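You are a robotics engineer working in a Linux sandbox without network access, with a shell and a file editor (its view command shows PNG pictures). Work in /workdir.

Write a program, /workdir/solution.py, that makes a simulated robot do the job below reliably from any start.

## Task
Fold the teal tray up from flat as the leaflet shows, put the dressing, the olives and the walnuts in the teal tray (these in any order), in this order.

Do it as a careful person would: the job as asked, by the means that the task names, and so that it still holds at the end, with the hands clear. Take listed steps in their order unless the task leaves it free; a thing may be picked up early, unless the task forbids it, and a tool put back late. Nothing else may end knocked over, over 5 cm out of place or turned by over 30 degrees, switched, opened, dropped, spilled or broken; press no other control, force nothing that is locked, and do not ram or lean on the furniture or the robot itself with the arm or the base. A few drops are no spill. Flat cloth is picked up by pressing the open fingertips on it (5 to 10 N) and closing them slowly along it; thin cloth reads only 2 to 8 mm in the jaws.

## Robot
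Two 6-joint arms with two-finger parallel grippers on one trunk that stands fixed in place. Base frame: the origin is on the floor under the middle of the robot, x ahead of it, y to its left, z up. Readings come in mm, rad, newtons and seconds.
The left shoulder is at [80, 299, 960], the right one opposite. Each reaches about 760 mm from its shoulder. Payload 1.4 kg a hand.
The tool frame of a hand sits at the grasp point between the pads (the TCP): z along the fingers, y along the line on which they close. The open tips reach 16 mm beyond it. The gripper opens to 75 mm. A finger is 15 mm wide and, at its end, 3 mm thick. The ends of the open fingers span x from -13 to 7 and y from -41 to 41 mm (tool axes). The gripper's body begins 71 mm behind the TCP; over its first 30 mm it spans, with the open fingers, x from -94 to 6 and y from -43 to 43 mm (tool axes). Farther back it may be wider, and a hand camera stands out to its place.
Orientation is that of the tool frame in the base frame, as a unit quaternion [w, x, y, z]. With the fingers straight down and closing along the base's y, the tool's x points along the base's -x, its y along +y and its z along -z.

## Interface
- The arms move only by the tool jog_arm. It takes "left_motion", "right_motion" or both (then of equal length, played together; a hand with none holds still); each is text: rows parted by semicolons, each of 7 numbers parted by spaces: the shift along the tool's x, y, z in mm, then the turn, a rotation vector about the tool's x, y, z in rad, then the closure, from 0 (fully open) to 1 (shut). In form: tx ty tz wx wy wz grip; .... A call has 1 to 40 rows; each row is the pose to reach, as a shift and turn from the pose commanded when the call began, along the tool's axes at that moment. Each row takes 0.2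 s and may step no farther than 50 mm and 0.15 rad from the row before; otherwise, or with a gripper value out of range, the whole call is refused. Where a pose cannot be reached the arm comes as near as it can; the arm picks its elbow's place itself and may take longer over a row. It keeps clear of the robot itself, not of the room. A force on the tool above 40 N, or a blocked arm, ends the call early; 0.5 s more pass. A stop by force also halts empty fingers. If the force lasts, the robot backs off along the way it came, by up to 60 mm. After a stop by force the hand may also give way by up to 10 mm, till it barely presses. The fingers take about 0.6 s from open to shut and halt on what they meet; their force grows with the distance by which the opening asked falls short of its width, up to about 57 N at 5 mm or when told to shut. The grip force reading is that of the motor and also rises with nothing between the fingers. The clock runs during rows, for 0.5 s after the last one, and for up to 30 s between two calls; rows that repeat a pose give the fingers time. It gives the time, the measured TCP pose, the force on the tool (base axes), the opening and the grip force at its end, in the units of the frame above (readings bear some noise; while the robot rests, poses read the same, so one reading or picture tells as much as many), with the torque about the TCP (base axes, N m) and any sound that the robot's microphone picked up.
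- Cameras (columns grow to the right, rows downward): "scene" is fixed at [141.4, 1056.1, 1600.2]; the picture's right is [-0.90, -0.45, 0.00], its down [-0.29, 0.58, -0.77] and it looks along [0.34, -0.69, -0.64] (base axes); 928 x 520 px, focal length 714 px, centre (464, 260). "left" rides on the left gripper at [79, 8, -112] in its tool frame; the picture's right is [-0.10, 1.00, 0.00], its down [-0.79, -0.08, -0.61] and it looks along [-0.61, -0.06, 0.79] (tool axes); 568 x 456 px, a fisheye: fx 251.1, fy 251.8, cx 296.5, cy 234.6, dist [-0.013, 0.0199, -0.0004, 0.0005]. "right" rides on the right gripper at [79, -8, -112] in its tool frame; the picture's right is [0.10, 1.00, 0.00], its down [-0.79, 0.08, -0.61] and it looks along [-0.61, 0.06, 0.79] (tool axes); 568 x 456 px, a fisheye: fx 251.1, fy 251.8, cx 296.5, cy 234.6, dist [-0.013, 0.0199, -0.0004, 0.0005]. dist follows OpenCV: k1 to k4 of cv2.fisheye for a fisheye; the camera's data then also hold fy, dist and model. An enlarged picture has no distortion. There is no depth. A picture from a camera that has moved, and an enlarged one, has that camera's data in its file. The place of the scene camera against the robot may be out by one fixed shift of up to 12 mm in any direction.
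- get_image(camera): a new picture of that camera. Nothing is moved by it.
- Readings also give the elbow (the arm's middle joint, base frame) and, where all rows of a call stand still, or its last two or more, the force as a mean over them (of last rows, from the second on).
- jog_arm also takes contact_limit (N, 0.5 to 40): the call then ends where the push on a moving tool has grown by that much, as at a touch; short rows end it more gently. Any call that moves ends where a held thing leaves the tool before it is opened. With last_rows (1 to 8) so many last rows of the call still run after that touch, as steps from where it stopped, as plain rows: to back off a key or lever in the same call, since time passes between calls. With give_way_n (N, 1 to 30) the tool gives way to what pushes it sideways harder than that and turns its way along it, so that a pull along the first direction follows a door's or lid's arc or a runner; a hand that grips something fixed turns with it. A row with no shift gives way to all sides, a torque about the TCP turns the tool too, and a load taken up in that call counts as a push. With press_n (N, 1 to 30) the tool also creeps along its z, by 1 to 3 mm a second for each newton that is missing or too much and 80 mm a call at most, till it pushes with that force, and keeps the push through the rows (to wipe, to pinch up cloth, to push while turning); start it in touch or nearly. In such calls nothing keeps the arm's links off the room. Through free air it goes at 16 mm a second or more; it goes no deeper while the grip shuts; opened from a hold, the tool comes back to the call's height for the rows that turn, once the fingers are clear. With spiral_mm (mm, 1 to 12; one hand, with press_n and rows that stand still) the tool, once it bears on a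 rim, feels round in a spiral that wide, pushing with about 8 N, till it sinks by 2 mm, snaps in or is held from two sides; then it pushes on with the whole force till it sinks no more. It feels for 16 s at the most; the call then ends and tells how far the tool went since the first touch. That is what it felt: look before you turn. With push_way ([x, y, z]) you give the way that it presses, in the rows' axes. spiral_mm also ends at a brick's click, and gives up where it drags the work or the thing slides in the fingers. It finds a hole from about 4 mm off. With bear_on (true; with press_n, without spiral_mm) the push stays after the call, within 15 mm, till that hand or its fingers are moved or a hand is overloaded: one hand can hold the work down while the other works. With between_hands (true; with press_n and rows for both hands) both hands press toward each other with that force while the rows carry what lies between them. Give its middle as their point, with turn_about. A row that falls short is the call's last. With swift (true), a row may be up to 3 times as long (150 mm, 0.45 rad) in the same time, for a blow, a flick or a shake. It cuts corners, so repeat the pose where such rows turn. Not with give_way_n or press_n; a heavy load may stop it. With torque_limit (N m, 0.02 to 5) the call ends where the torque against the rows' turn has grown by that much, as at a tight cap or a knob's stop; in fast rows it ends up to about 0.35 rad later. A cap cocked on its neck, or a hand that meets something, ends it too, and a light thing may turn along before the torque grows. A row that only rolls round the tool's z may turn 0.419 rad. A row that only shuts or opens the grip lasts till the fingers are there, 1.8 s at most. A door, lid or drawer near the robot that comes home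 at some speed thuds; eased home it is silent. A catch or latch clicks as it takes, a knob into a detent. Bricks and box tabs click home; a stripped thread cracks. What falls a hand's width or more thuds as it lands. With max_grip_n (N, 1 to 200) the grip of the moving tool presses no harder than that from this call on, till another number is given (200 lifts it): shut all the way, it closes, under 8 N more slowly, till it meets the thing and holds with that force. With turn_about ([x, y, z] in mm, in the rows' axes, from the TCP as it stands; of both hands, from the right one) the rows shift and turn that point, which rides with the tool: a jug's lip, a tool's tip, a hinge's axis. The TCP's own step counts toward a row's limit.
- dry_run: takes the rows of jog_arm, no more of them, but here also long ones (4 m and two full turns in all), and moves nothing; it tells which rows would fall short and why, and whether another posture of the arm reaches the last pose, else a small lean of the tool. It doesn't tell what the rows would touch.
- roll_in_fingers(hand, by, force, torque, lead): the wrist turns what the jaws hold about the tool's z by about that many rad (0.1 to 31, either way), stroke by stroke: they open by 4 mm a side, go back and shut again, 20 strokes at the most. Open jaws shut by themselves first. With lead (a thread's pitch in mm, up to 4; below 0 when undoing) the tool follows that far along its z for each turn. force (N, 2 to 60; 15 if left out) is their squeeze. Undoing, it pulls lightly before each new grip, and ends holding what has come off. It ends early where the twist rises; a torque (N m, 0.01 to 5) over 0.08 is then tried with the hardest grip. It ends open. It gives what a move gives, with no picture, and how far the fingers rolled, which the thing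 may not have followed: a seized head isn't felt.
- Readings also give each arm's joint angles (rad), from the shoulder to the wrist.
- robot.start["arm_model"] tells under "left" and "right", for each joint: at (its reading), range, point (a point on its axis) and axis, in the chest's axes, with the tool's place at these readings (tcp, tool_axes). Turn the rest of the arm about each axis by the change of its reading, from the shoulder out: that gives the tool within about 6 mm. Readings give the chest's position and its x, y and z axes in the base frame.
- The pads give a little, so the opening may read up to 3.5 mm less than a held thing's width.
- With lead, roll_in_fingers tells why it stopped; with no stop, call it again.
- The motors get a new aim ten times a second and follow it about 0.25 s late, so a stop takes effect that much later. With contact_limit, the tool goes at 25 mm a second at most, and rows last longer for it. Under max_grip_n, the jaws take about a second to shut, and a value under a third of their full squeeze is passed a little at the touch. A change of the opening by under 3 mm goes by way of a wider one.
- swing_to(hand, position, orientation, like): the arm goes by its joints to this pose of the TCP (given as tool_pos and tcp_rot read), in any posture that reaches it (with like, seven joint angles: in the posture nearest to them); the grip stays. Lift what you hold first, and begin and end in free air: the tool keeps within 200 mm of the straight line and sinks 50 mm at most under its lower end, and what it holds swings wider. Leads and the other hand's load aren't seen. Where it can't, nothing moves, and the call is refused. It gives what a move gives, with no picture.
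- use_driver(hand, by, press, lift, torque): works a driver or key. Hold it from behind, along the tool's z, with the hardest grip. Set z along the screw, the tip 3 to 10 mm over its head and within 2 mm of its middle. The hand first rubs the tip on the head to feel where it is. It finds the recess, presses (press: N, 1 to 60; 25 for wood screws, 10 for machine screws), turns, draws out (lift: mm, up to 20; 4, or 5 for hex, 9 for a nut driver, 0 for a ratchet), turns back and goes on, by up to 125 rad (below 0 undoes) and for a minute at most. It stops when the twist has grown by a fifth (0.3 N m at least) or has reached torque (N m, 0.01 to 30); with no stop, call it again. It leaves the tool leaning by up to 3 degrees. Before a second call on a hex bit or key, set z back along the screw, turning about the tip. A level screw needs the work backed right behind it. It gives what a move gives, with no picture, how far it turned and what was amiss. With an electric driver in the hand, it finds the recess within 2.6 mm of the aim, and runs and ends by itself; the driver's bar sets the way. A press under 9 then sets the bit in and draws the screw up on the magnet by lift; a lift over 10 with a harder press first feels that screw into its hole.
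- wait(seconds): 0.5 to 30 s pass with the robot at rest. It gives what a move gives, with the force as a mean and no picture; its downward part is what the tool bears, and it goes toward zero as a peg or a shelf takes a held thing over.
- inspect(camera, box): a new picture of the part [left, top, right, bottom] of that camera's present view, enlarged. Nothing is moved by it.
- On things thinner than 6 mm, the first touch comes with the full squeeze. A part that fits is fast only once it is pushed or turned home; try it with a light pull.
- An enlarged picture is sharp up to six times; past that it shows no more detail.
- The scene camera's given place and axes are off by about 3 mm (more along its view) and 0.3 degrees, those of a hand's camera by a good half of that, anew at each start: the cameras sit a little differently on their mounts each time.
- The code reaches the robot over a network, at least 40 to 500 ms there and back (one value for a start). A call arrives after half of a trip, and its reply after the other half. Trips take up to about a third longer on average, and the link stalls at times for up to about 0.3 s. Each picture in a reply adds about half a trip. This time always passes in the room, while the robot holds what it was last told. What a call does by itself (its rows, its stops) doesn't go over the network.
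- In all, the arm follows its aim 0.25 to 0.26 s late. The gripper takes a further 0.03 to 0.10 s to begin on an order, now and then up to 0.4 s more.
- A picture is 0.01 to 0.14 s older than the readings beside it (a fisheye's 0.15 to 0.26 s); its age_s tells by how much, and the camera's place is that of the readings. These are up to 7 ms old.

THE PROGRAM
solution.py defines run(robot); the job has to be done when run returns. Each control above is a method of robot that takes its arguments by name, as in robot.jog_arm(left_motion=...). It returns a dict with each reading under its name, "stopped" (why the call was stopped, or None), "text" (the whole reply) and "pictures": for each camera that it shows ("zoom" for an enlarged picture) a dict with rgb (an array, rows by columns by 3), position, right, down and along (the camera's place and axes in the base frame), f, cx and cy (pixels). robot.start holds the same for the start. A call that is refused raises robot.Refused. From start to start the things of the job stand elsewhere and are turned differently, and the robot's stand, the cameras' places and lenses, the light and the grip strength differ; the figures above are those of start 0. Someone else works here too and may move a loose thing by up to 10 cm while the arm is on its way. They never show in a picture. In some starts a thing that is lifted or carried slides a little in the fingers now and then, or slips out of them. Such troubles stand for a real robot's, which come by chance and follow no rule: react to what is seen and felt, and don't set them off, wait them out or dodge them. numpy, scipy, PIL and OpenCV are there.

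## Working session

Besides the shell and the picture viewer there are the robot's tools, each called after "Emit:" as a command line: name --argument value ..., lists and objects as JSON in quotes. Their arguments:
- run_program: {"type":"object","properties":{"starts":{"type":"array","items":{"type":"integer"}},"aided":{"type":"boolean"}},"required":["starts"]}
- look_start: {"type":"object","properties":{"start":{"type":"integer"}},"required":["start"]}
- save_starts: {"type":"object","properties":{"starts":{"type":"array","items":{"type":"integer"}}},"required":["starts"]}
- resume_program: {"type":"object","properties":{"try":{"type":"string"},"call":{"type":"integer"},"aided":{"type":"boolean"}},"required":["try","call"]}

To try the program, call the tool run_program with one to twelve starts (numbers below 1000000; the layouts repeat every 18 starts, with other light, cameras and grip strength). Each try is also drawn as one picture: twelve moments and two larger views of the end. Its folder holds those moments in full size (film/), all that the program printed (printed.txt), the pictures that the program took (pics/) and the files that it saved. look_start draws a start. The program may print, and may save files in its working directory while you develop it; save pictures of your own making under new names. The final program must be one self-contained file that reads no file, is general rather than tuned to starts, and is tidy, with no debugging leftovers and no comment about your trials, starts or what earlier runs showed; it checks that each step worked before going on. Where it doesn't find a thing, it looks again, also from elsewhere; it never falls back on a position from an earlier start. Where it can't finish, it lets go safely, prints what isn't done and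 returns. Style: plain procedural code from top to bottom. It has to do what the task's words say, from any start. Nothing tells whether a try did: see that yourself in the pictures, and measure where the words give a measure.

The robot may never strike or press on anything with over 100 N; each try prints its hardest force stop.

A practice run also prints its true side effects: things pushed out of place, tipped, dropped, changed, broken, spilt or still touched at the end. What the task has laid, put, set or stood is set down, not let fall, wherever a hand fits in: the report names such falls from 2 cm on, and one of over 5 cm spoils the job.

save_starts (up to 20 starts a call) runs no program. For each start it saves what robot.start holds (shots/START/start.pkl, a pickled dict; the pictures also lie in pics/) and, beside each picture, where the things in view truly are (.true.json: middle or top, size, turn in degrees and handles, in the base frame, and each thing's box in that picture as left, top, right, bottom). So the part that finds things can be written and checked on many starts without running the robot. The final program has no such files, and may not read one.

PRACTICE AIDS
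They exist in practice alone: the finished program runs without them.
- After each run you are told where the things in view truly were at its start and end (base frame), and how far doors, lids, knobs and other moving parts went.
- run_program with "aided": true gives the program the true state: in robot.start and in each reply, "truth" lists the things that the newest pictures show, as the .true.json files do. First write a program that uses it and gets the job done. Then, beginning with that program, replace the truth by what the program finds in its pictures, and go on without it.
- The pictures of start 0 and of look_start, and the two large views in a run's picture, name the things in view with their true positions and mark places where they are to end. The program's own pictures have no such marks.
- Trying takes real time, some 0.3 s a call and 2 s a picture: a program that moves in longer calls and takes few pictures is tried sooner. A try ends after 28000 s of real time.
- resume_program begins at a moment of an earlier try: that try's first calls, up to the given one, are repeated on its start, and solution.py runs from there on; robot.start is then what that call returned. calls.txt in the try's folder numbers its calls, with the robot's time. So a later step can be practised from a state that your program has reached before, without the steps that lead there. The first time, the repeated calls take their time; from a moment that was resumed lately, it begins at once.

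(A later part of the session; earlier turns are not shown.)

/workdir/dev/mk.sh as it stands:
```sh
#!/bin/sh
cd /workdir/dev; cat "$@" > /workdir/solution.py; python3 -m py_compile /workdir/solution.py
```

```bash
cd /workdir; sed -n '/^1[5-9] \|^20 /p' runs/073_start7/log.txt | cut -c1-170; sed -n '/^2[89] \|^3[0-4] /p' runs/073_start17/log.txt | cut -c1-170;  sed -n '/^[89] \|^1[0-4] /p' runs/073_start1/log.txt | cut -c1-170; sed -n '/^14[0-9] \|^15[0-9] \|^16[0-2] /p' runs/073_start7/log.txt | cut -c1-150; cat src/vl.py src/t_jar.py; cd src; python3 vl.py 073_start7 162 187
```

```text
15 29s short {'left': array([-54.,  13.,   0.]), 'right': array([14., -2.,  0.])} [[4.6, -1.7, 13.3], [-4.7, -0.8, 7.1]] (357 139 y73 t0) W 0 -0
16 32s short {'left': array([-18.,   3.,   0.]), 'right': array([-3., -5.,  0.])} [[7.7, -4.6, 15.0], [-4.4, 0.7, 9.5]] (349 145 y84 t0) W 0 -0
17 34s short {'left': array([-2.,  1.,  0.]), 'right': array([-5., -7.,  0.])} [[6.7, -3.1, 13.8], [-1.0, 2.7, 12.1]] (344 146 y87 t0) W 0 -0
19 36s   ! ['stopped in row 3 (left hand): the force on the tool passed its limit at 56 N (the readings are from after the stop); the commanded pose is now the mea']
29 48s short {'left': array([21.,  1.,  0.]), 'right': array([-67., -28.,   0.])} [[-4.3, -0.2, 6.9], [8.1, -2.1, 16.2]] (394 150 y119 t0) W 0 0
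30 52s short {'left': array([-0., -6., -0.]), 'right': array([ -1., -17.,   0.])} [[-4.8, 1.5, 6.5], [8.0, 0.2, 18.2]] (371 150 y101 t0) W 0 0
31 53s short {'left': array([-2., -3., -0.]), 'right': array([  6., -12.,  -0.])} [[-1.8, 2.2, 10.7], [5.9, 4.4, 15.5]] (368 148 y99 t0) W 0 0
33 55s   ! ['stopped in row 4 (right hand): the force on the tool passed its limit at 46 N (the readings are from after the stop); the commanded pose is now the me']
9 13s    look l 137 0.98  d1 [-2. -1. 17.] [2. 1.] 
11 18s short {'left': array([-30.,  34.,   0.])} [[2.3, -4.6, 11.8]] (378 105 y130 t0) W 0 0
12 20s short {'left': array([-14.,   4.,   0.])} [[2.7, -4.8, 13.9]] (368 127 y130 t0) W 0 0
13 22s   ! ['stopped in row 2 (left hand): the force on the tool passed its limit at 40 N (the readings are from after the stop); the commanded pose is now the mea']
13 22s short {'left': array([-21.,  10.,  -0.])} [[-0.5, -1.0, 2.7]] (370 128 y130 t0) W 0 0
143 277s    look r 111 0.97  d6 [-30.  48.  57.] [-1.  1.] 
145 279s    look r 109 0.97  d1 [-36.  47.  60.] [-1.  1.] 
147 283s    pinch r [-30.  48.  14.] c [-30.  47.  13.] F [-0. -0.  0.] g 1.1 
150 287s    look l 241 0.94  d7 [132.  79.  46.] [-0.  2.] 
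152 289s    look l 239 0.94  d2 [135.  82.  53.] [-2.  0.] 
153 292s   ! ["left hand out of reach, approached as far as the arm can: row 8 (row 8: the arm would meet the robot's body; short by 5.0 mm and 0.0 ra
154 294s    ear l [135.  77.  26.] c [135.  77.  19.] F [-0. -1.  0.] g 0.0 
162 310s    look l 140 0.97  d14 [71. 10. 96.] [-2.  0.] w-=89/87 w+=88/87 e++=84/42
162 310s STEP ('ear', 1, 1) est W 89 88 |-9 84 o0 t0 i0 |0 -11 o0 t0 i0 TRUE (352 139 y79 t0) W 87 87 |-9 42 o-0 t1 i-0 |-9 -9 o1 t1 i-0
# vl.py run call call ... -> /tmp/v.png with model overlay
exec(open('/workdir/src/off.py').read())
import sys
def load(l):
    v=prepare({**l['lens'],'rgb':cv2.imdecode(l['png'],1)}); v.pose=l.get('pose',v.pose); return v
def overlay(l,fit=None):
    if l['hand']=='jar':
        v=load(l); im=np.ascontiguousarray(v.lens['rgb'][...,::-1]).copy()
        if l['seen'] is not None:
            rim=np.c_[JAR_RADIUS*np.stack(cos_sin(np.arange(0,360,10)),1),np.zeros(36)]
            cv2.polylines(im,[project(v,l['seen']+rim).round().astype(np.int32)],True,(0,255,0),1)
        cv2.putText(im,'%d %s'%(l['call'],l['name']),(5,20),0,0.6,(255,255,0),2)
        return im
    v=load(l); f=fit or l['fit']; im=np.ascontiguousarray(v.lens['rgb'][...,::-1]).copy()
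    m=silhouette(v,f['tray'],f['angles']).astype(np.uint8)
    cv2.drawContours(im,cv2.findContours(m,cv2.RETR_LIST,cv2.CHAIN_APPROX_NONE)[0],-1,(0,0,255),1)
    cv2.putText(im,'%d %s %d %.2f'%(l['call'],l['hand'],f['edges'],f['overlap']),(5,20),0,0.6,(255,255,0),2)
    return im
if __name__=='__main__':
    L=pickle.load(open('/workdir/runs/%s/looks.pkl'%sys.argv[1],'rb'))
    ims=[overlay(l) for l in L if str(l['call']) in sys.argv[2:]]
    n=2 if len(ims)<5 else 3
    while len(ims)%n: ims.append(ims[0]*0)
    cv2.imwrite('/tmp/v.png',np.vstack([np.hstack(ims[i:i+n]) for i in range(0,len(ims),n)]))
exec(open('off.py').read())
import sys; sys.path.insert(0,'/workdir/dev')
from lay import LAY
EDGE=[355,206,300,303,208,155,305,155,305,303,156,304,257,204,206,300,257,255]
def least(f):
    return next((t for t in range(0,70,2) if f(t)),None)
for k,d in LAY.items():
    jars={n:np.r_[d[n]['centre'][:2],TABLE+BOARD+JARS[n]] for n in JARS}
    S.edge=EDGE[k]; x=max(S.edge+107,345); y=clear_of_jars(x,jars); tray=on_table(max(S.edge+70,350),y,78); S.tray={'right':tray}
    order=sorted(jars,key=lambda n:np.linalg.norm(jars[n][:2]-[60,-300])); out=[]
    for n,u in zip(order,(60,0,-60)):
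        l=jars[n]; az=azimuth_to('right',l)
        a=least(lambda t:all(in_reach('right',pose(l+[0,0,z],lean(az,t)),0.35) for z in(-20,40)))
        b=least(lambda t:all(in_reach('right',at('right',[u,0,JARS[n]+z],lean(-15,t),np.zeros(3)),0.35) for z in(-20,45)))
        out.append('%s %s/%s'%(n[0],a,b))
    print(k,tray[:2,3].round(),out)
```

View /tmp/v.png

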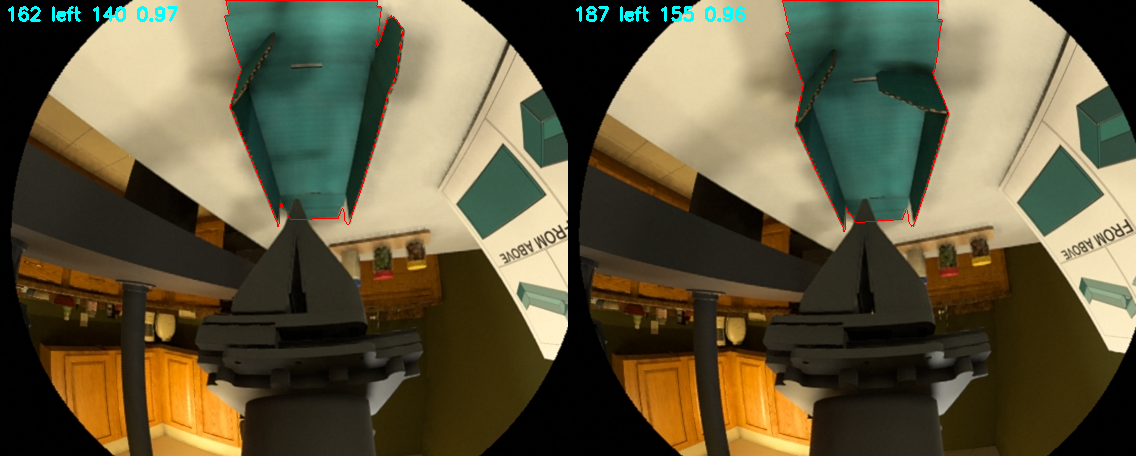

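```bash
cd /workdir/src; ls -la; cat b.sh mk.sh; wc -l p*.py dbg.py; cat p0.py p1.py
```

```text
total 136
drwxr-xr-x  2 agent agent  4096 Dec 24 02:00 .
drwxr-xr-x 11 agent agent  4096 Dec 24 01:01 ..
-rwxr-xr-x  1 agent agent    99 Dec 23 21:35 b.sh
-rw-r--r--  1 agent agent  4100 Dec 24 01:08 dbg.py
-rwxr-xr-x  1 agent agent   157 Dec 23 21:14 mk.sh
-rwxr-xr-x  1 agent agent   905 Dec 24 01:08 mkr.py
-rw-r--r--  1 agent agent   351 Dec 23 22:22 off.py
-rw-r--r--  1 agent agent 10915 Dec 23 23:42 p0.py
-rw-r--r--  1 agent agent 17670 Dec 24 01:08 p1.py
-rw-r--r--  1 agent agent 13109 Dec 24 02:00 p2.py
-rw-r--r--  1 agent agent  7795 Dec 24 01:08 p3.py
-rw-r--r--  1 agent agent  4400 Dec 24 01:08 p4.py
-rw-r--r--  1 agent agent  1355 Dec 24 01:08 p9.py
-rw-r--r--  1 agent agent   672 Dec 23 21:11 t_edge.py
-rw-r--r--  1 agent agent   934 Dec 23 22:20 t_jar.py
-rw-r--r--  1 agent agent  1265 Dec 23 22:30 t_level.py
-rw-r--r--  1 agent agent  1450 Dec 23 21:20 t_lid.py
-rw-r--r--  1 agent agent   717 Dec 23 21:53 t_look.py
-rw-r--r--  1 agent agent   907 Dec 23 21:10 t_start.py
-rw-r--r--  1 agent agent   488 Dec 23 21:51 t_tip.py
-rw-r--r--  1 agent agent  1367 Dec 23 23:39 vl.py
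-rw-r--r--  1 agent agent  1741 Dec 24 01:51 x1.py
#!/bin/sh
cd /workdir/src; ./mk.sh $(ls p0.py p1.py p2.py p3.py p4.py p9.py dbg.py -U 2>/dev/null)
#!/bin/sh
cd /workdir/src; cat "$@" > /workdir/solution.py; python3 -m py_compile /workdir/solution.py; python3 -m pyflakes /workdir/solution.py 2>/dev/null
  289 p0.py
  360 p1.py
  276 p2.py
  186 p3.py
  103 p4.py
   37 p9.py
   62 dbg.py
 1313 total
"""Fold the teal tray up from its flat blank, then stand the three jars in it.

Lengths are in mm, angles in degrees, forces in N; a pose is a 4 x 4 matrix.
The tray's frame lies on the table under the middle of its floor: u runs along
the tray to the robot's left, v across it toward the robot, z up.  The hands are
soft and not quite where they read, so each keeps its own estimate of that
frame, renewed through its own camera just before it touches anything.
"""
import re
from types import SimpleNamespace

import cv2
import numpy as np
from scipy.ndimage import median_filter
from scipy.optimize import least_squares
from scipy.spatial.transform import Rotation

TABLE = 740.0                       # height of the table top
CARD = 1.5                          # thickness of the card
JARS = {'dressing': 88, 'olives': 76, 'walnuts': 62}        # their heights
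JAR_RADIUS, LID, BOARD = 23.3, 14, 12                       # a lid's depth, the board's thickness
HANDS = ('left', 'right')
OTHER = {'left': 'right', 'right': 'left'}
END = {'left': 1, 'right': -1}      # the sign of u on each hand's side
FAR, NEAR = ('wall', -1), ('wall', 1)
WALLS = [FAR, NEAR]                 # a crease is named by its kind and the signs of its u and v
EARS = [('ear', end, side) for end in (1, -1) for side in (1, -1)]
FLAPS = [(kind, end) for end in (1, -1) for kind in ('outer', 'top', 'inner')]
OUTER = ('outer', 1)                # the first crease of the flap on the left
GRASP = 20                          # how far under its top a jar is held
JOINTS = [0, 1, 3, 4, 5, 6]         # those of the seven readings that move
STIFFNESS = np.array([400, 400, 400, 17, 15, 11]) * 1000.0     # N mm per rad
HEEL = np.array([4, 0, 16.5])       # lowest corner of a leaning fingertip
TIP = np.array([-2.5, 0, 16.5])     # middle of the fingertip's end
HOLD = np.array([0, 0, -3.0])       # where a held jar's axis passes between the pads

S = SimpleNamespace()               # the robot and what is known of the room


# ---------------------------------------------------------------- geometry

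def vec(*values):
    return np.array(values, float)


def cos_sin(degrees):
    return np.cos(np.radians(degrees)), np.sin(np.radians(degrees))


def rotation(vector):
    return cv2.Rodrigues(np.array(vector, float))[0]


def rotation_vector(matrix):
    return Rotation.from_matrix(matrix).as_rotvec()


def rot_x(degrees):
    return rotation([np.radians(degrees), 0, 0])


def rot_y(degrees):
    return rotation([0, np.radians(degrees), 0])


def rot_z(degrees):
    return rotation([0, 0, np.radians(degrees)])


def pose(position=(0, 0, 0), axes=np.eye(3)):
    result = np.eye(4)
    result[:3, :3], result[:3, 3] = axes, position
    return result


def inv(matrix):
    return np.linalg.inv(matrix)


def apply(frame, points):
    return np.asarray(points, float) @ frame[:3, :3].T + frame[:3, 3]


def turned_about(point, axes):
    point = np.asarray(point, float)
    return pose(point - axes @ point, axes)


def raised(frame, height):
    return pose([0, 0, height]) @ frame


def on_table(x, y, yaw):
    return pose([x, y, TABLE], rot_z(yaw))


def yaw_of(frame):
    return np.degrees(np.arctan2(frame[1, 0], frame[0, 0]))


def gap_between(a, b):
    """Distance (mm) and angle (rad) from one pose to another."""
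    return (np.linalg.norm(b[:3, 3] - a[:3, 3]),
            np.linalg.norm(rotation_vector(a[:3, :3].T @ b[:3, :3])))


def blend(a, b, part):
    turn = rotation_vector(a[:3, :3].T @ b[:3, :3])
    return pose(a[:3, 3] + (b[:3, 3] - a[:3, 3]) * part, a[:3, :3] @ rotation(turn * part))


def lean(azimuth, tilt):
    """Tool axes with the fingers tilted from straight down toward an azimuth, camera beneath."""
    return rot_z(azimuth) @ rot_y(-tilt) @ np.diag([-1.0, 1.0, -1.0])


def from_end(hand, tilt):
    """Tool axes, in the tray's frame, of a hand that leans in from its own end."""
    return lean(90 + 90 * END[hand], tilt)


def placed(position, axes, point):
    """The tool pose that puts a point of the tool at a position."""
    return pose(np.asarray(position, float) - axes @ point, axes)


# -------------------------------------------------------------------- arms

def read_arm(model, chest):
    axes = np.array(model['axis'])[JOINTS]
    tool_axes = Rotation.from_matrix(np.array(model['tool_axes']).T).as_matrix()
    return SimpleNamespace(
        at=np.array(model['at'])[JOINTS], limits=np.array(model['range'])[JOINTS],
        points=np.array(model['point'])[JOINTS] + chest,
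        axes=axes / np.linalg.norm(axes, axis=1, keepdims=True),
        tool=pose(np.array(model['tcp']) + chest, tool_axes))


def forward(hand, joints):
    """The tool pose at these joint angles, with a point on each joint's axis and its direction."""
    arm, moved, points, axes = S.arm[hand], np.eye(4), [], []
    for point, axis, change in zip(arm.points, arm.axes, joints - arm.at):
        points.append(apply(moved, point))
        axes.append(moved[:3, :3] @ axis)
        moved = turned_about(points[-1], rotation(axes[-1] * change)) @ moved
    return moved @ arm.tool, np.array(points), np.array(axes)


def trued(hand, tool, sign=1):
    """A tool pose as read, turned about its tip by what the hand was seen to be askew; or back."""
    tip = apply(tool, TIP)
    return turned_about(tip, rotation(sign * rot_z(azimuth_to(hand, tip)) @ S.skew[hand])) @ tool


def solve_joints(hand, target):
    """Joint angles for a tool pose, and by how much they miss it."""
    target = trued(hand, target, -1)
    joints = np.array(S.reading[hand + '_joint angles'])[JOINTS]
    for _ in range(60):
        tool, points, axes = forward(hand, joints)
        error = np.r_[target[:3, 3] - tool[:3, 3],
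                      200 * rotation_vector(target[:3, :3] @ tool[:3, :3].T)]
        if np.linalg.norm(error) < 0.05:
            break
        slope = np.r_[np.cross(axes, tool[:3, 3] - points).T, 200 * axes.T]
        change = np.linalg.solve(slope.T @ slope + 25 * np.eye(6), slope.T @ error)
        change *= min(1, 0.4 / np.abs(change).max())
        joints = np.clip(joints + change, *S.arm[hand].limits.T)
    return joints, np.linalg.norm(error)


def in_reach(hand, target, elbow=0.4):
    joints, miss = solve_joints(hand, target)
    return miss < 1 and joints[2] > elbow


def loaded(hand, target, force, point):
    """The command that leaves the soft arm at a pose while a tool point pushes with a force."""
    joints, _ = solve_joints(hand, target)
    tool, points, axes = forward(hand, joints)
    torque = np.cross(axes, apply(tool, point) - points) @ force
    return forward(hand, joints + torque / STIFFNESS)[0] @ inv(tool) @ target


def azimuth_to(hand, position):
    way = np.asarray(position)[:2] - S.arm[hand].points[0, :2]
    return np.degrees(np.arctan2(way[1], way[0]))


def lifted(hand, height):
    """The hand's pose raised by a height, and drawn toward the shoulder as far as reach demands."""
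    target = raised(S.command[hand], height)
    back = pose([*-10 * vec(*cos_sin(azimuth_to(hand, target[:3, 3]))), 0])
    for _ in range(12):
        if in_reach(hand, target, 0.3):
            break
        target = back @ target
    return target


def took(reply):
    if 'left_tool_pos' in reply:
        S.reading = reply
    S.clicks += 'click' in reply['text']
    note('reply', reply)
    return reply


def as_read(hand):
    w, x, y, z = S.reading[hand + '_tcp_rot']
    return pose(S.reading[hand + '_tool_pos'], Rotation.from_quat([x, y, z, w]).as_matrix())


def measured(hand):
    return trued(hand, as_read(hand))


def finger_gap(hand):
    return S.reading[hand + '_finger_gap']


def dwell(seconds):
    took(S.robot.wait(seconds=seconds))


def play(rows, **options):
    """Send rows of (pose, closure) for one or both hands; False if they were cut short."""
    count, first = len(next(iter(rows.values()))), 0
    while first < count:
        last = first + 1
        while last < min(count, first + 40) and all(
                gap_between(S.command[hand], rows[hand][last][0])[1] < 1.2 for hand in rows):
            last += 1
        motions = {}
        for hand in rows:
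            lines = []
            for target, closure in rows[hand][first:last]:
                change = inv(trued(hand, S.command[hand], -1)) @ trued(hand, target, -1)
                lines.append('%.2f %.2f %.2f %.5f %.5f %.5f %.3f' % (
                    *change[:3, 3], *rotation_vector(change[:3, :3]), closure))
            motions[hand + '_motion'] = '; '.join(lines)
        reply = took(S.robot.jog_arm(**motions, **options))
        short = re.search(r'out of reach.*?row (\d+)', reply['text'])
        for hand in rows:
            row = min(last, first + int(short.group(1))) if short else last
            S.command[hand], S.closure[hand] = rows[hand][row - 1]
            if reply['stopped']:
                S.command[hand] = measured(hand)
        if short or reply['stopped']:
            return False
        first = last
    return True


def move(paths, step=49, hold=0, **options):
    """Take hands through poses, or (pose, closure) pairs, in rows of at most step mm."""
    rows = {hand: [(S.command[hand], S.closure[hand])] for hand in paths}
    for index in range(max(map(len, paths.values()))):
        legs, count = {}, 1
        for hand, path in paths.items():
            start, goal = rows[hand][-1], path[min(index, len(path) - 1)]
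            legs[hand] = start, goal if isinstance(goal, tuple) else (goal, start[1])
            distance, angle = gap_between(start[0], legs[hand][1][0])
            count = max(count, int(np.ceil(max(distance / step, angle / 0.14))))
        for part in np.arange(1, count + 1) / count:
            for hand, (start, goal) in legs.items():
                rows[hand].append((blend(start[0], goal[0], part),
                                   start[1] + (goal[1] - start[1]) * part))
    return play({hand: r[1:] + r[-1:] * hold for hand, r in rows.items()}, **options)


def glide(hand, *path, closure=None, speed=45):
    """A free move through poses that starts and ends softly; speed is in mm a row."""
    path = [S.command[hand], *path]
    gaps = [gap_between(a, b) for a, b in zip(path, path[1:])]
    along = np.cumsum([0] + [max(distance, 330 * angle, 1e-3) for distance, angle in gaps])
    count, rows = int(np.ceil(along[-1] * 1.5 / speed)) + 1, []
    for part in np.arange(1, count + 1) / count:
        done = along[-1] * part * part * (3 - 2 * part)
        i = min(np.searchsorted(along, done, 'right') - 1, len(gaps) - 1)
        rows.append((blend(path[i], path[i + 1], (done - along[i]) / (along[i + 1] - along[i])),
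                     S.closure[hand] if closure is None else closure))
    return move({hand: rows}, hold=2)


def set_fingers(hand, closure, hold=2, **options):
    return move({hand: [(S.command[hand], closure)]}, hold=hold, **options)


# ---------------------------------------------------------- seeing the tray

def hinge(point, axis, degrees):
    return turned_about([*point, CARD / 2], rotation(vec(*axis) * np.radians(degrees)))


def panels(angles):
    """Each panel's pose in the tray's frame at these crease angles, and its outline when flat."""
    result = [(np.eye(4), [(105.3, 46), (-105.3, 46), (-105.3, -46), (105.3, -46)])]
    ear = [(103, 48.3), (141, 48.3), (145, 52.3), (145, 70.5), (120, 85.5), (103, 86.5)]
    flap = [('outer', [(105.3, 47), (147.4, 47), (147.4, -47), (105.3, -47)]),
            ('top', [(147.4, 44), (152.1, 44), (152.1, -44), (147.4, -44)]),
            ('inner', [(152.1, 44), (192.8, 41), (192.8, -41), (152.1, -44)])]
    for side in (1, -1):
        wall = hinge((0, 46 * side), (side, 0, 0), angles.get(('wall', side), 0))
        result.append((wall, np.multiply([(103, 46), (103, 88), (-103, 88), (-103, 46)], (1, side))))
        for end in (1, -1):
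            crease = hinge((103 * end, 0), (0, -end, 0), angles.get(('ear', end, side), 0))
            result.append((wall @ crease, np.multiply(ear, (end, side))))
    for end in (1, -1):
        frame = np.eye(4)
        for name, outline in flap:
            frame = frame @ hinge((outline[0][0] * end, 0), (0, -end, 0), angles.get((name, end), 0))
            result.append((frame, np.multiply(outline, (end, 1))))
    return [(frame, np.array(outline, float)) for frame, outline in result]


def outline_samples():
    """Points round each flat panel, the directions along and out of its edge, and its number."""
    points, along, outward, numbers = [], [], [], []
    for number, (_, outline) in enumerate(panels({})):
        for a, b in zip(outline, np.roll(outline, -1, 0)):
            length = np.linalg.norm(b - a)
            if length < 6:
                continue
            way = (b - a) / length
            normal = vec(way[1], -way[0])
            normal *= np.sign(normal @ (a - outline.mean(0)))
            for distance in np.linspace(2, length - 2, max(2, int(length / 4))):
                points.append([*(a + way * distance), CARD / 2])
                along.append([*way, 0])
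                outward.append([*normal, 0])
                numbers.append(number)
    return np.array(points), np.array(along), np.array(outward), np.array(numbers)


OUTLINE = outline_samples()


def prepare(picture):
    """A picture with its camera's pose and the masks that the searches use."""
    rgb = picture['rgb'].astype(np.float32)
    red, green, blue = cv2.split(cv2.GaussianBlur(rgb, (0, 0), 1.0))
< truncated lines 379-380 >
...teal & (green > max(0.3 * np.percentile(green, 90), 0.75 * np.median(np.r_[0, green[teal]])))
    axes = np.stack([picture['right'], picture['down'], picture['along']], 1)
    return SimpleNamespace(
        lens=picture, pose=pose(picture['position'], Rotation.from_matrix(axes).as_matrix()),
        rgb=cv2.GaussianBlur(rgb, (0, 0), 0.6),
        teal=teal.astype(np.float32), light=light.astype(np.float32))


def take_picture(camera):
    view = prepare(took(S.robot.get_image(camera=camera))['pictures'][camera])
    if camera in HANDS:
        view.pose = measured(camera) @ inv(as_read(camera)) @ view.pose
    return view


def project(view, points):
    x, y, z = np.moveaxis(apply(inv(view.pose), points), -1, 0)
    lens = view.lens
    if lens.get('model') == 'fisheye':
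        radius = np.hypot(x, y) + 1e-9
        angle = np.arctan2(radius, z)
        scale = angle * np.polyval([*lens['dist'][::-1], 1], angle ** 2) / radius
    else:
        scale = 1 / np.maximum(z, 1)
    return np.stack([lens['cx'] + lens['f'] * x * scale,
                     lens['cy'] + lens.get('fy', lens['f']) * y * scale], -1)


def sample(image, pixels):
    return cv2.remap(image, pixels.astype(np.float32), None, cv2.INTER_LINEAR)


def silhouette(view, tray, angles):
    mask = np.zeros(view.teal.shape, np.uint8)
    for frame, outline in panels(angles):
        rim = np.linspace(outline, np.roll(outline, -1, 0), 8, endpoint=False, axis=1).reshape(-1, 2)
        for z in (0, CARD):
            pixels = project(view, apply(tray @ frame, np.c_[rim, np.full(len(rim), z)]))
            cv2.fillPoly(mask, [np.clip(pixels * 16, -3e4, 3e4).astype(np.int32)], 1, shift=4)
    return mask.astype(np.float32)


def panel_points(tray, angles, points, numbers):
    frames = np.array([tray @ frame for frame, _ in panels(angles)])[numbers]
    return np.einsum('nij,nj->ni', frames[:, :3, :3], points) + frames[:, :3, 3]


def match_edges(view, tray, angles, reach):
    """Points on the model's silhouette, each with the teal edge found across it within reach."""
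    points, along, outward, numbers = OUTLINE
    world = panel_points(tray, angles, points, numbers)
    pixels = project(view, world)
    along, outward, upward = (project(view, panel_points(tray, angles, points + way, numbers)) - pixels
                              for way in (along, outward, vec(0, 0, 1)))
    normals = np.c_[along[:, 1], -along[:, 0]] / (np.linalg.norm(along, axis=1, keepdims=True) + 1e-9)
    normals *= np.sign((normals * outward).sum(1, keepdims=True))
    face = np.sign((normals * upward).sum(1, keepdims=True)) * CARD / 2
    points, pixels = points + face * [0, 0, 1], pixels + face * upward

    mask = silhouette(view, tray, angles)
    scale = view.lens['f'] / np.linalg.norm(world - view.pose[:3, 3], axis=1)
    keep = (sample(mask, (pixels - 4 * normals)[None])[0] > 0.5) & (apply(inv(view.pose), world)[:, 2] > 10)
    for distance in (2.5, 4, 6):
        keep &= sample(mask, (pixels + normals * distance * np.maximum(1, 0.8 * scale)[:, None])[None])[0] < 0.01
    points, numbers, pixels, normals = points[keep], numbers[keep], pixels[keep], normals[keep]
    if not keep.any():
        return points, numbers, pixels, normals

    margin = max(3, round(2.5 * np.median(scale[keep])))
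    offsets = np.arange(-reach - margin - 2, reach + margin + 2.1)
    lines = pixels[:, None] + offsets[:, None] * normals[:, None]
    teal, colour = sample(view.teal, lines) > 0.5, sample(view.rgb, lines)
    red, green = colour[..., 0], colour[..., 1]
    i = np.arange(margin + 2, len(offsets) - margin - 2)
    inner, outer = i - margin, i + margin
    rise = red[:, outer] - red[:, inner]
    is_edge = (teal[:, inner] & teal[:, inner - 1] & ~teal[:, outer] & ~teal[:, outer + 1]
               & (rise > np.minimum(0.45 * red[:, inner] + 6, 55))
               & (green[:, outer] > 0.8 * green[:, inner]))
    score = np.minimum(red[:, i + 1] - red[:, i - 1], rise) / (red[:, outer] + 1)
    score *= is_edge * (1 - 0.5 * np.abs(offsets[i]) / reach)
    around, line = i[score.argmax(1), None] + np.arange(-2, 3), np.arange(len(points))[:, None]
    weight = np.maximum(red[line, around + 1] - red[line, around - 1], 0) ** 2 + 1e-6
    pixels = pixels + normals * ((weight * offsets[around]).sum(1) / weight.sum(1))[:, None]
    keep = score.max(1) > 0.08
    return points[keep], numbers[keep], pixels[keep], normals[keep]


def fit_tray(view, guess, angles, free=(), slack=25):
    """Fit the tray's pose, and within some slack the crease angles named in free, to a picture."""
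    spread = np.r_[30, 30, 10, 0.08, 0.08, 0.2, [slack] * len(free)]

    def state(x):
        x = x * spread
        return (pose(x[:3]) @ turned_about(guess[:3, 3], rotation(x[3:6])) @ guess,
                {**angles, **{name: angles.get(name, 0) + d for name, d in zip(free, x[6:])}})

    def misses(x):
        return ((project(view, panel_points(*state(x), points, numbers)) - pixels) * normals).sum(1)

    x, unit = np.zeros(len(spread)), np.eye(len(spread))
    for reach in (40, 30, 20, 12, 8, 5, 4, 3):
        points, numbers, pixels, normals = match_edges(view, *state(x), reach)
        if len(points) < 8:
            return SimpleNamespace(tray=guess, angles=angles, edges=0, overlap=0)
        miss = misses(x)
        slope = np.stack([(misses(x + 1e-3 * way) - miss) / 1e-3 for way in unit], 1)
        change = np.zeros(len(x))
        for width in np.maximum(0.7, reach / vec(1, 2, 4, 5, 5)):
            weight = 1 / (2 * width * (1 + ((miss + slope @ change) / width) ** 2)) ** 2
            normal = slope.T @ (slope * weight[:, None]) + unit
            change = np.linalg.solve(normal, -slope.T @ (weight * miss) - x)
        x = x + change
    tray, fitted = state(x)
    mask = silhouette(view, tray, fitted)
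    band = cv2.dilate(mask, np.ones((31, 31), np.uint8)) - mask
    right = (mask * view.teal).sum()
    wrong = (mask * view.light).sum() + (band * view.teal).sum()
    return SimpleNamespace(tray=tray, angles=fitted, edges=int((np.abs(misses(x)) < 1.5).sum()),
                           overlap=right / (right + wrong + 1))


def scan_creases(view, tray, angles, free):
    """The angles with each free crease set where the tray's shape covers teal clearly better, if it does."""
    gain = view.teal - view.light
    for name in free:
        trials = [angles] + [{**angles, name: angle} for angle in range(-60 * (name[0] == 'ear'), 101, 10)]
        scores = np.array([(silhouette(view, tray, trial) * gain).sum() for trial in trials])
        if scores.max() > scores[0] + 150:
            angles = trials[scores.argmax()]
    return angles


def search_tray(view, centre, angles, span, turn):
    """The pose, within a span and a turn of centre, where the tray's shape covers teal best."""
    card = panel_points(np.eye(4), angles, OUTLINE[0] - 6 * OUTLINE[2], OUTLINE[3])[::4]
    hull = cv2.convexHull(card[:, :2].astype(np.float32))[:, 0]
    ways = np.stack(cos_sin(np.arange(0, 360, 10)), 1)
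    ring = np.c_[np.r_[hull + 35 * hull / np.linalg.norm(hull, axis=1, keepdims=True),
                       ways * (np.abs(hull).max(0) + 70)], np.zeros(len(hull) + len(ways))]
    steps = np.arange(-span, span + 1, 15.0)
    places = np.stack(np.meshgrid(steps, steps, 0), -1).reshape(-1, 1, 3)
    gain, best = cv2.GaussianBlur(view.teal - view.light, (0, 0), 3), (-np.inf, centre)
    for yaw in np.arange(-turn, turn + 1, 10):
        inside, outside = (project(view, apply(centre, places + p @ rot_z(yaw).T)) for p in (card, ring))
        score = sample(gain, inside).mean(1) - sample(view.teal, outside).mean(1)
        if score.max() > best[0]:
            best = score.max(), centre @ pose(places[score.argmax(), 0], rot_z(yaw))
    return best[1]


def levelling(view, tray):
    """The correction of a camera's pose that brings the tray it sees flat onto the table."""
    wrist = view.pose[:3, 3]
    turn = turned_about(wrist, rotation(np.cross(tray[:3, 2], [0, 0, 1])))
    return raised(turn, TABLE - apply(turn, tray[:3, 3])[2])


def find_table_edge(view, tray):
    """The x of the table's front edge, or the nearest x seen if the table runs on past it."""
    x, y = np.meshgrid(np.arange(120, tray[0, 3] - 60, 2), np.arange(-260, 261, 10))
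    best, edge = 0.2, None
    for slope in np.arange(-0.1, 0.11, 0.02):
        pixels = project(view, np.stack([x + slope * y, tray[1, 3] + y, TABLE + 0 * x], -1))
        blue = sample(view.rgb[..., 2], pixels)
        seen = (sample(np.ones_like(view.teal), pixels) > 0.99) & (blue > 3)
        step = np.log((blue[:, 8:] + 8) / (blue[:, :-8] + 8)) * seen[:, :-8]
        step = np.convolve(np.median(step, 0), np.ones(5) / 5, 'same')
        if step.max() > best:
            best, edge = step.max(), x[0, step.argmax() + 4]
    return x[0, seen.mean(0).round().argmax()] if edge is None else edge


def at(hand, position, axes, point=HEEL):
    """The tool pose that puts a tool point at a position in the tray's frame."""
    return S.tray[hand] @ placed(position, axes, point)


def pushing(hand, position, axes, force, point=HEEL):
    return loaded(hand, at(hand, position, axes, point), S.tray[hand][:3, :3] @ force, point)


def tip_in_tray(hand, point=HEEL):
    return apply(inv(S.tray[hand]) @ measured(hand), point)


def quality(fit):
    return fit.overlap + fit.edges / 2000


def well_seen(fit, overlap=0.9):
    return (fit.edges >= 35 and fit.overlap > overlap
            and fit.tray[2, 2] > 0.975 and abs(fit.tray[2, 3] - TABLE) < 35)


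def look(hand, free=(), span=0):
    """Renew a hand's estimate of the tray and of the free crease angles; True if it saw them.

    With a span the tray is also searched for that far from where it was thought to be."""
    S.command[hand] = measured(hand)
    view, guesses = take_picture(hand), [S.tray[hand]]
    if span:
        guesses.append(search_tray(view, S.tray[hand], S.angles, span, 40))
    loose, slack = (free, 25) if free else ([name for name in S.angles if S.angles[name]], 3)
    fit = max((fit_tray(view, guess, S.angles, loose, slack) for guess in guesses), key=quality)
    scanned = scan_creases(view, fit.tray, fit.angles, free)
    if scanned is not fit.angles:
        fit = max(fit, fit_tray(view, fit.tray, scanned, free), key=quality)
    note('look', hand, view, free, fit)
    if not well_seen(fit, S.least_overlap):
        return False
    tip, tilt = apply(measured(hand), TIP), np.cross(fit.tray[:3, 2], [0, 0, 1])
    S.skew[hand] = S.skew[hand] + rot_z(-azimuth_to(hand, tip)) @ tilt
    S.tray[hand] = turned_about(tip, rotation(tilt)) @ fit.tray
    S.command[hand] = measured(hand)
    S.angles.update({name: fit.angles[name] for name in free})
    return True


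def arrive(hand, position, axes, point=HEEL, within=4, closure=None, span=0):
    """Bring a tool point to a position in the tray's frame, correcting by eye."""
    for _ in range(4):
        glide(hand, at(hand, position, axes, point), closure=closure)
        seen = look(hand, span=span)
        if np.linalg.norm(tip_in_tray(hand, point) - position) < within:
            break
    return seen


# ---------------------------------------------------------- seeing the jars

def lid_blobs(view, name):
    """Outlines of the patches that have a lid's colour, at several degrees of strictness."""
    red, green, blue = cv2.split(view.rgb + 4)
    if name == 'dressing':
        colour, levels = np.minimum(blue / green, blue / red / 1.2), (1.05, 1.2)
    elif name == 'olives':
        colour, levels = red / green * (blue > 0.45 * green), (1.9, 2.5)
    else:
        bright = (red > 0.45 * np.percentile(green, 90)) & (red > 0.97 * green) & (green > 0.55 * red)
        colour, levels = (green - blue) / red * bright, (0.34, 0.39, 0.45, 0.52)
    for level in levels:
        mask = cv2.morphologyEx((colour > level).astype(np.uint8), cv2.MORPH_OPEN, np.ones((3, 3), np.uint8))
        for contour in cv2.findContours(mask, cv2.RETR_EXTERNAL, cv2.CHAIN_APPROX_NONE)[0]:
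            hull = cv2.convexHull(contour)
            if cv2.contourArea(contour) > max(60, 0.8 * cv2.contourArea(hull)):
                yield contour[:, 0].astype(float)


def sharpen_outline(view, blob):
    """Shift each point of an outline to where the colour changes fastest; also gives that change."""
    normals = (np.roll(blob, 3, 0) - np.roll(blob, -3, 0)) @ [[0, 1], [-1, 0]]
    normals /= np.linalg.norm(normals, axis=1, keepdims=True) + 1e-9
    normals *= np.sign((normals * (blob - blob.mean(0))).sum())
    offsets = np.arange(-3, 4.1, 0.5)
    colour = sample(view.rgb, blob[:, None] + offsets[:, None] * normals[:, None])
    change = np.linalg.norm(colour[:, 2:] - colour[:, :-2], axis=2)
    weight = np.maximum(change - 0.6 * change.max(1, keepdims=True), 0) + 1e-6
    shift = median_filter(weight @ offsets[1:-1] / weight.sum(1), 7, mode='wrap')
    return blob + shift[:, None] * normals, np.percentile(change.max(1), 35)


def sight_line(view, pixel):
    x, y = (pixel - [view.lens['cx'], view.lens['cy']]) / view.lens['f']
    radius = np.hypot(x, y) + 1e-9
    z = radius / np.tan(radius) if view.lens.get('model') == 'fisheye' else 1
    return view.pose[:3, :3] @ [x, y, z]


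def fit_lid(view, blob, height):
    """The middle of a level lid, near a height, whose outline fits a blob; and the misfit in mm."""
    ways = np.stack(cos_sin(np.arange(0, 360, 15)), 1)
    rim = np.c_[JAR_RADIUS * np.stack(cos_sin(np.arange(0, 360, 6)), 1), np.zeros(60)]
    extent = (blob @ ways.T).max(0)
    eye, line = view.pose[:3, 3], sight_line(view, blob.mean(0))
    start = eye + line * (height - 4 - eye[2]) / min(line[2], -0.05)
    scale = np.linalg.norm(start - eye) / view.lens['f']

    def misses(centre):
        top, skirt = ((project(view, centre + rim - [0, 0, drop]) @ ways.T).max(0) for drop in (0, LID))
        beyond = extent - np.clip(extent, top, np.maximum(top, skirt))
        return np.r_[beyond, (centre[2] - height) / 8]

    if not 0.4 < np.ptp(blob, axis=0).max() * scale / (2 * JAR_RADIUS) < 2:
        return start, np.inf
    result = least_squares(misses, start, loss='soft_l1', f_scale=0.7)
    return result.x, np.sqrt(np.mean(result.fun ** 2)) * scale


def find_lid(view, name, foot):
    """Where the middle of a jar's lid is, or None if the picture does not show it whole."""
    height, best = foot + JARS[name], (1.5, None)
    for blob in lid_blobs(view, name):
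        outline, contrast = sharpen_outline(view, blob)
        centre, misfit = fit_lid(view, outline, height)
        note('lid', name, centre, misfit, contrast)
        if misfit < best[0] and contrast > 12 and abs(centre[2] - height) < 35 and S.edge < centre[0] < 900:
            best = misfit, centre
    return best[1]


def find_lids(view, names, foot=TABLE + BOARD):
    lids = {name: find_lid(view, name, foot) for name in names}
    return {name: lid for name, lid in lids.items() if lid is not None}
```

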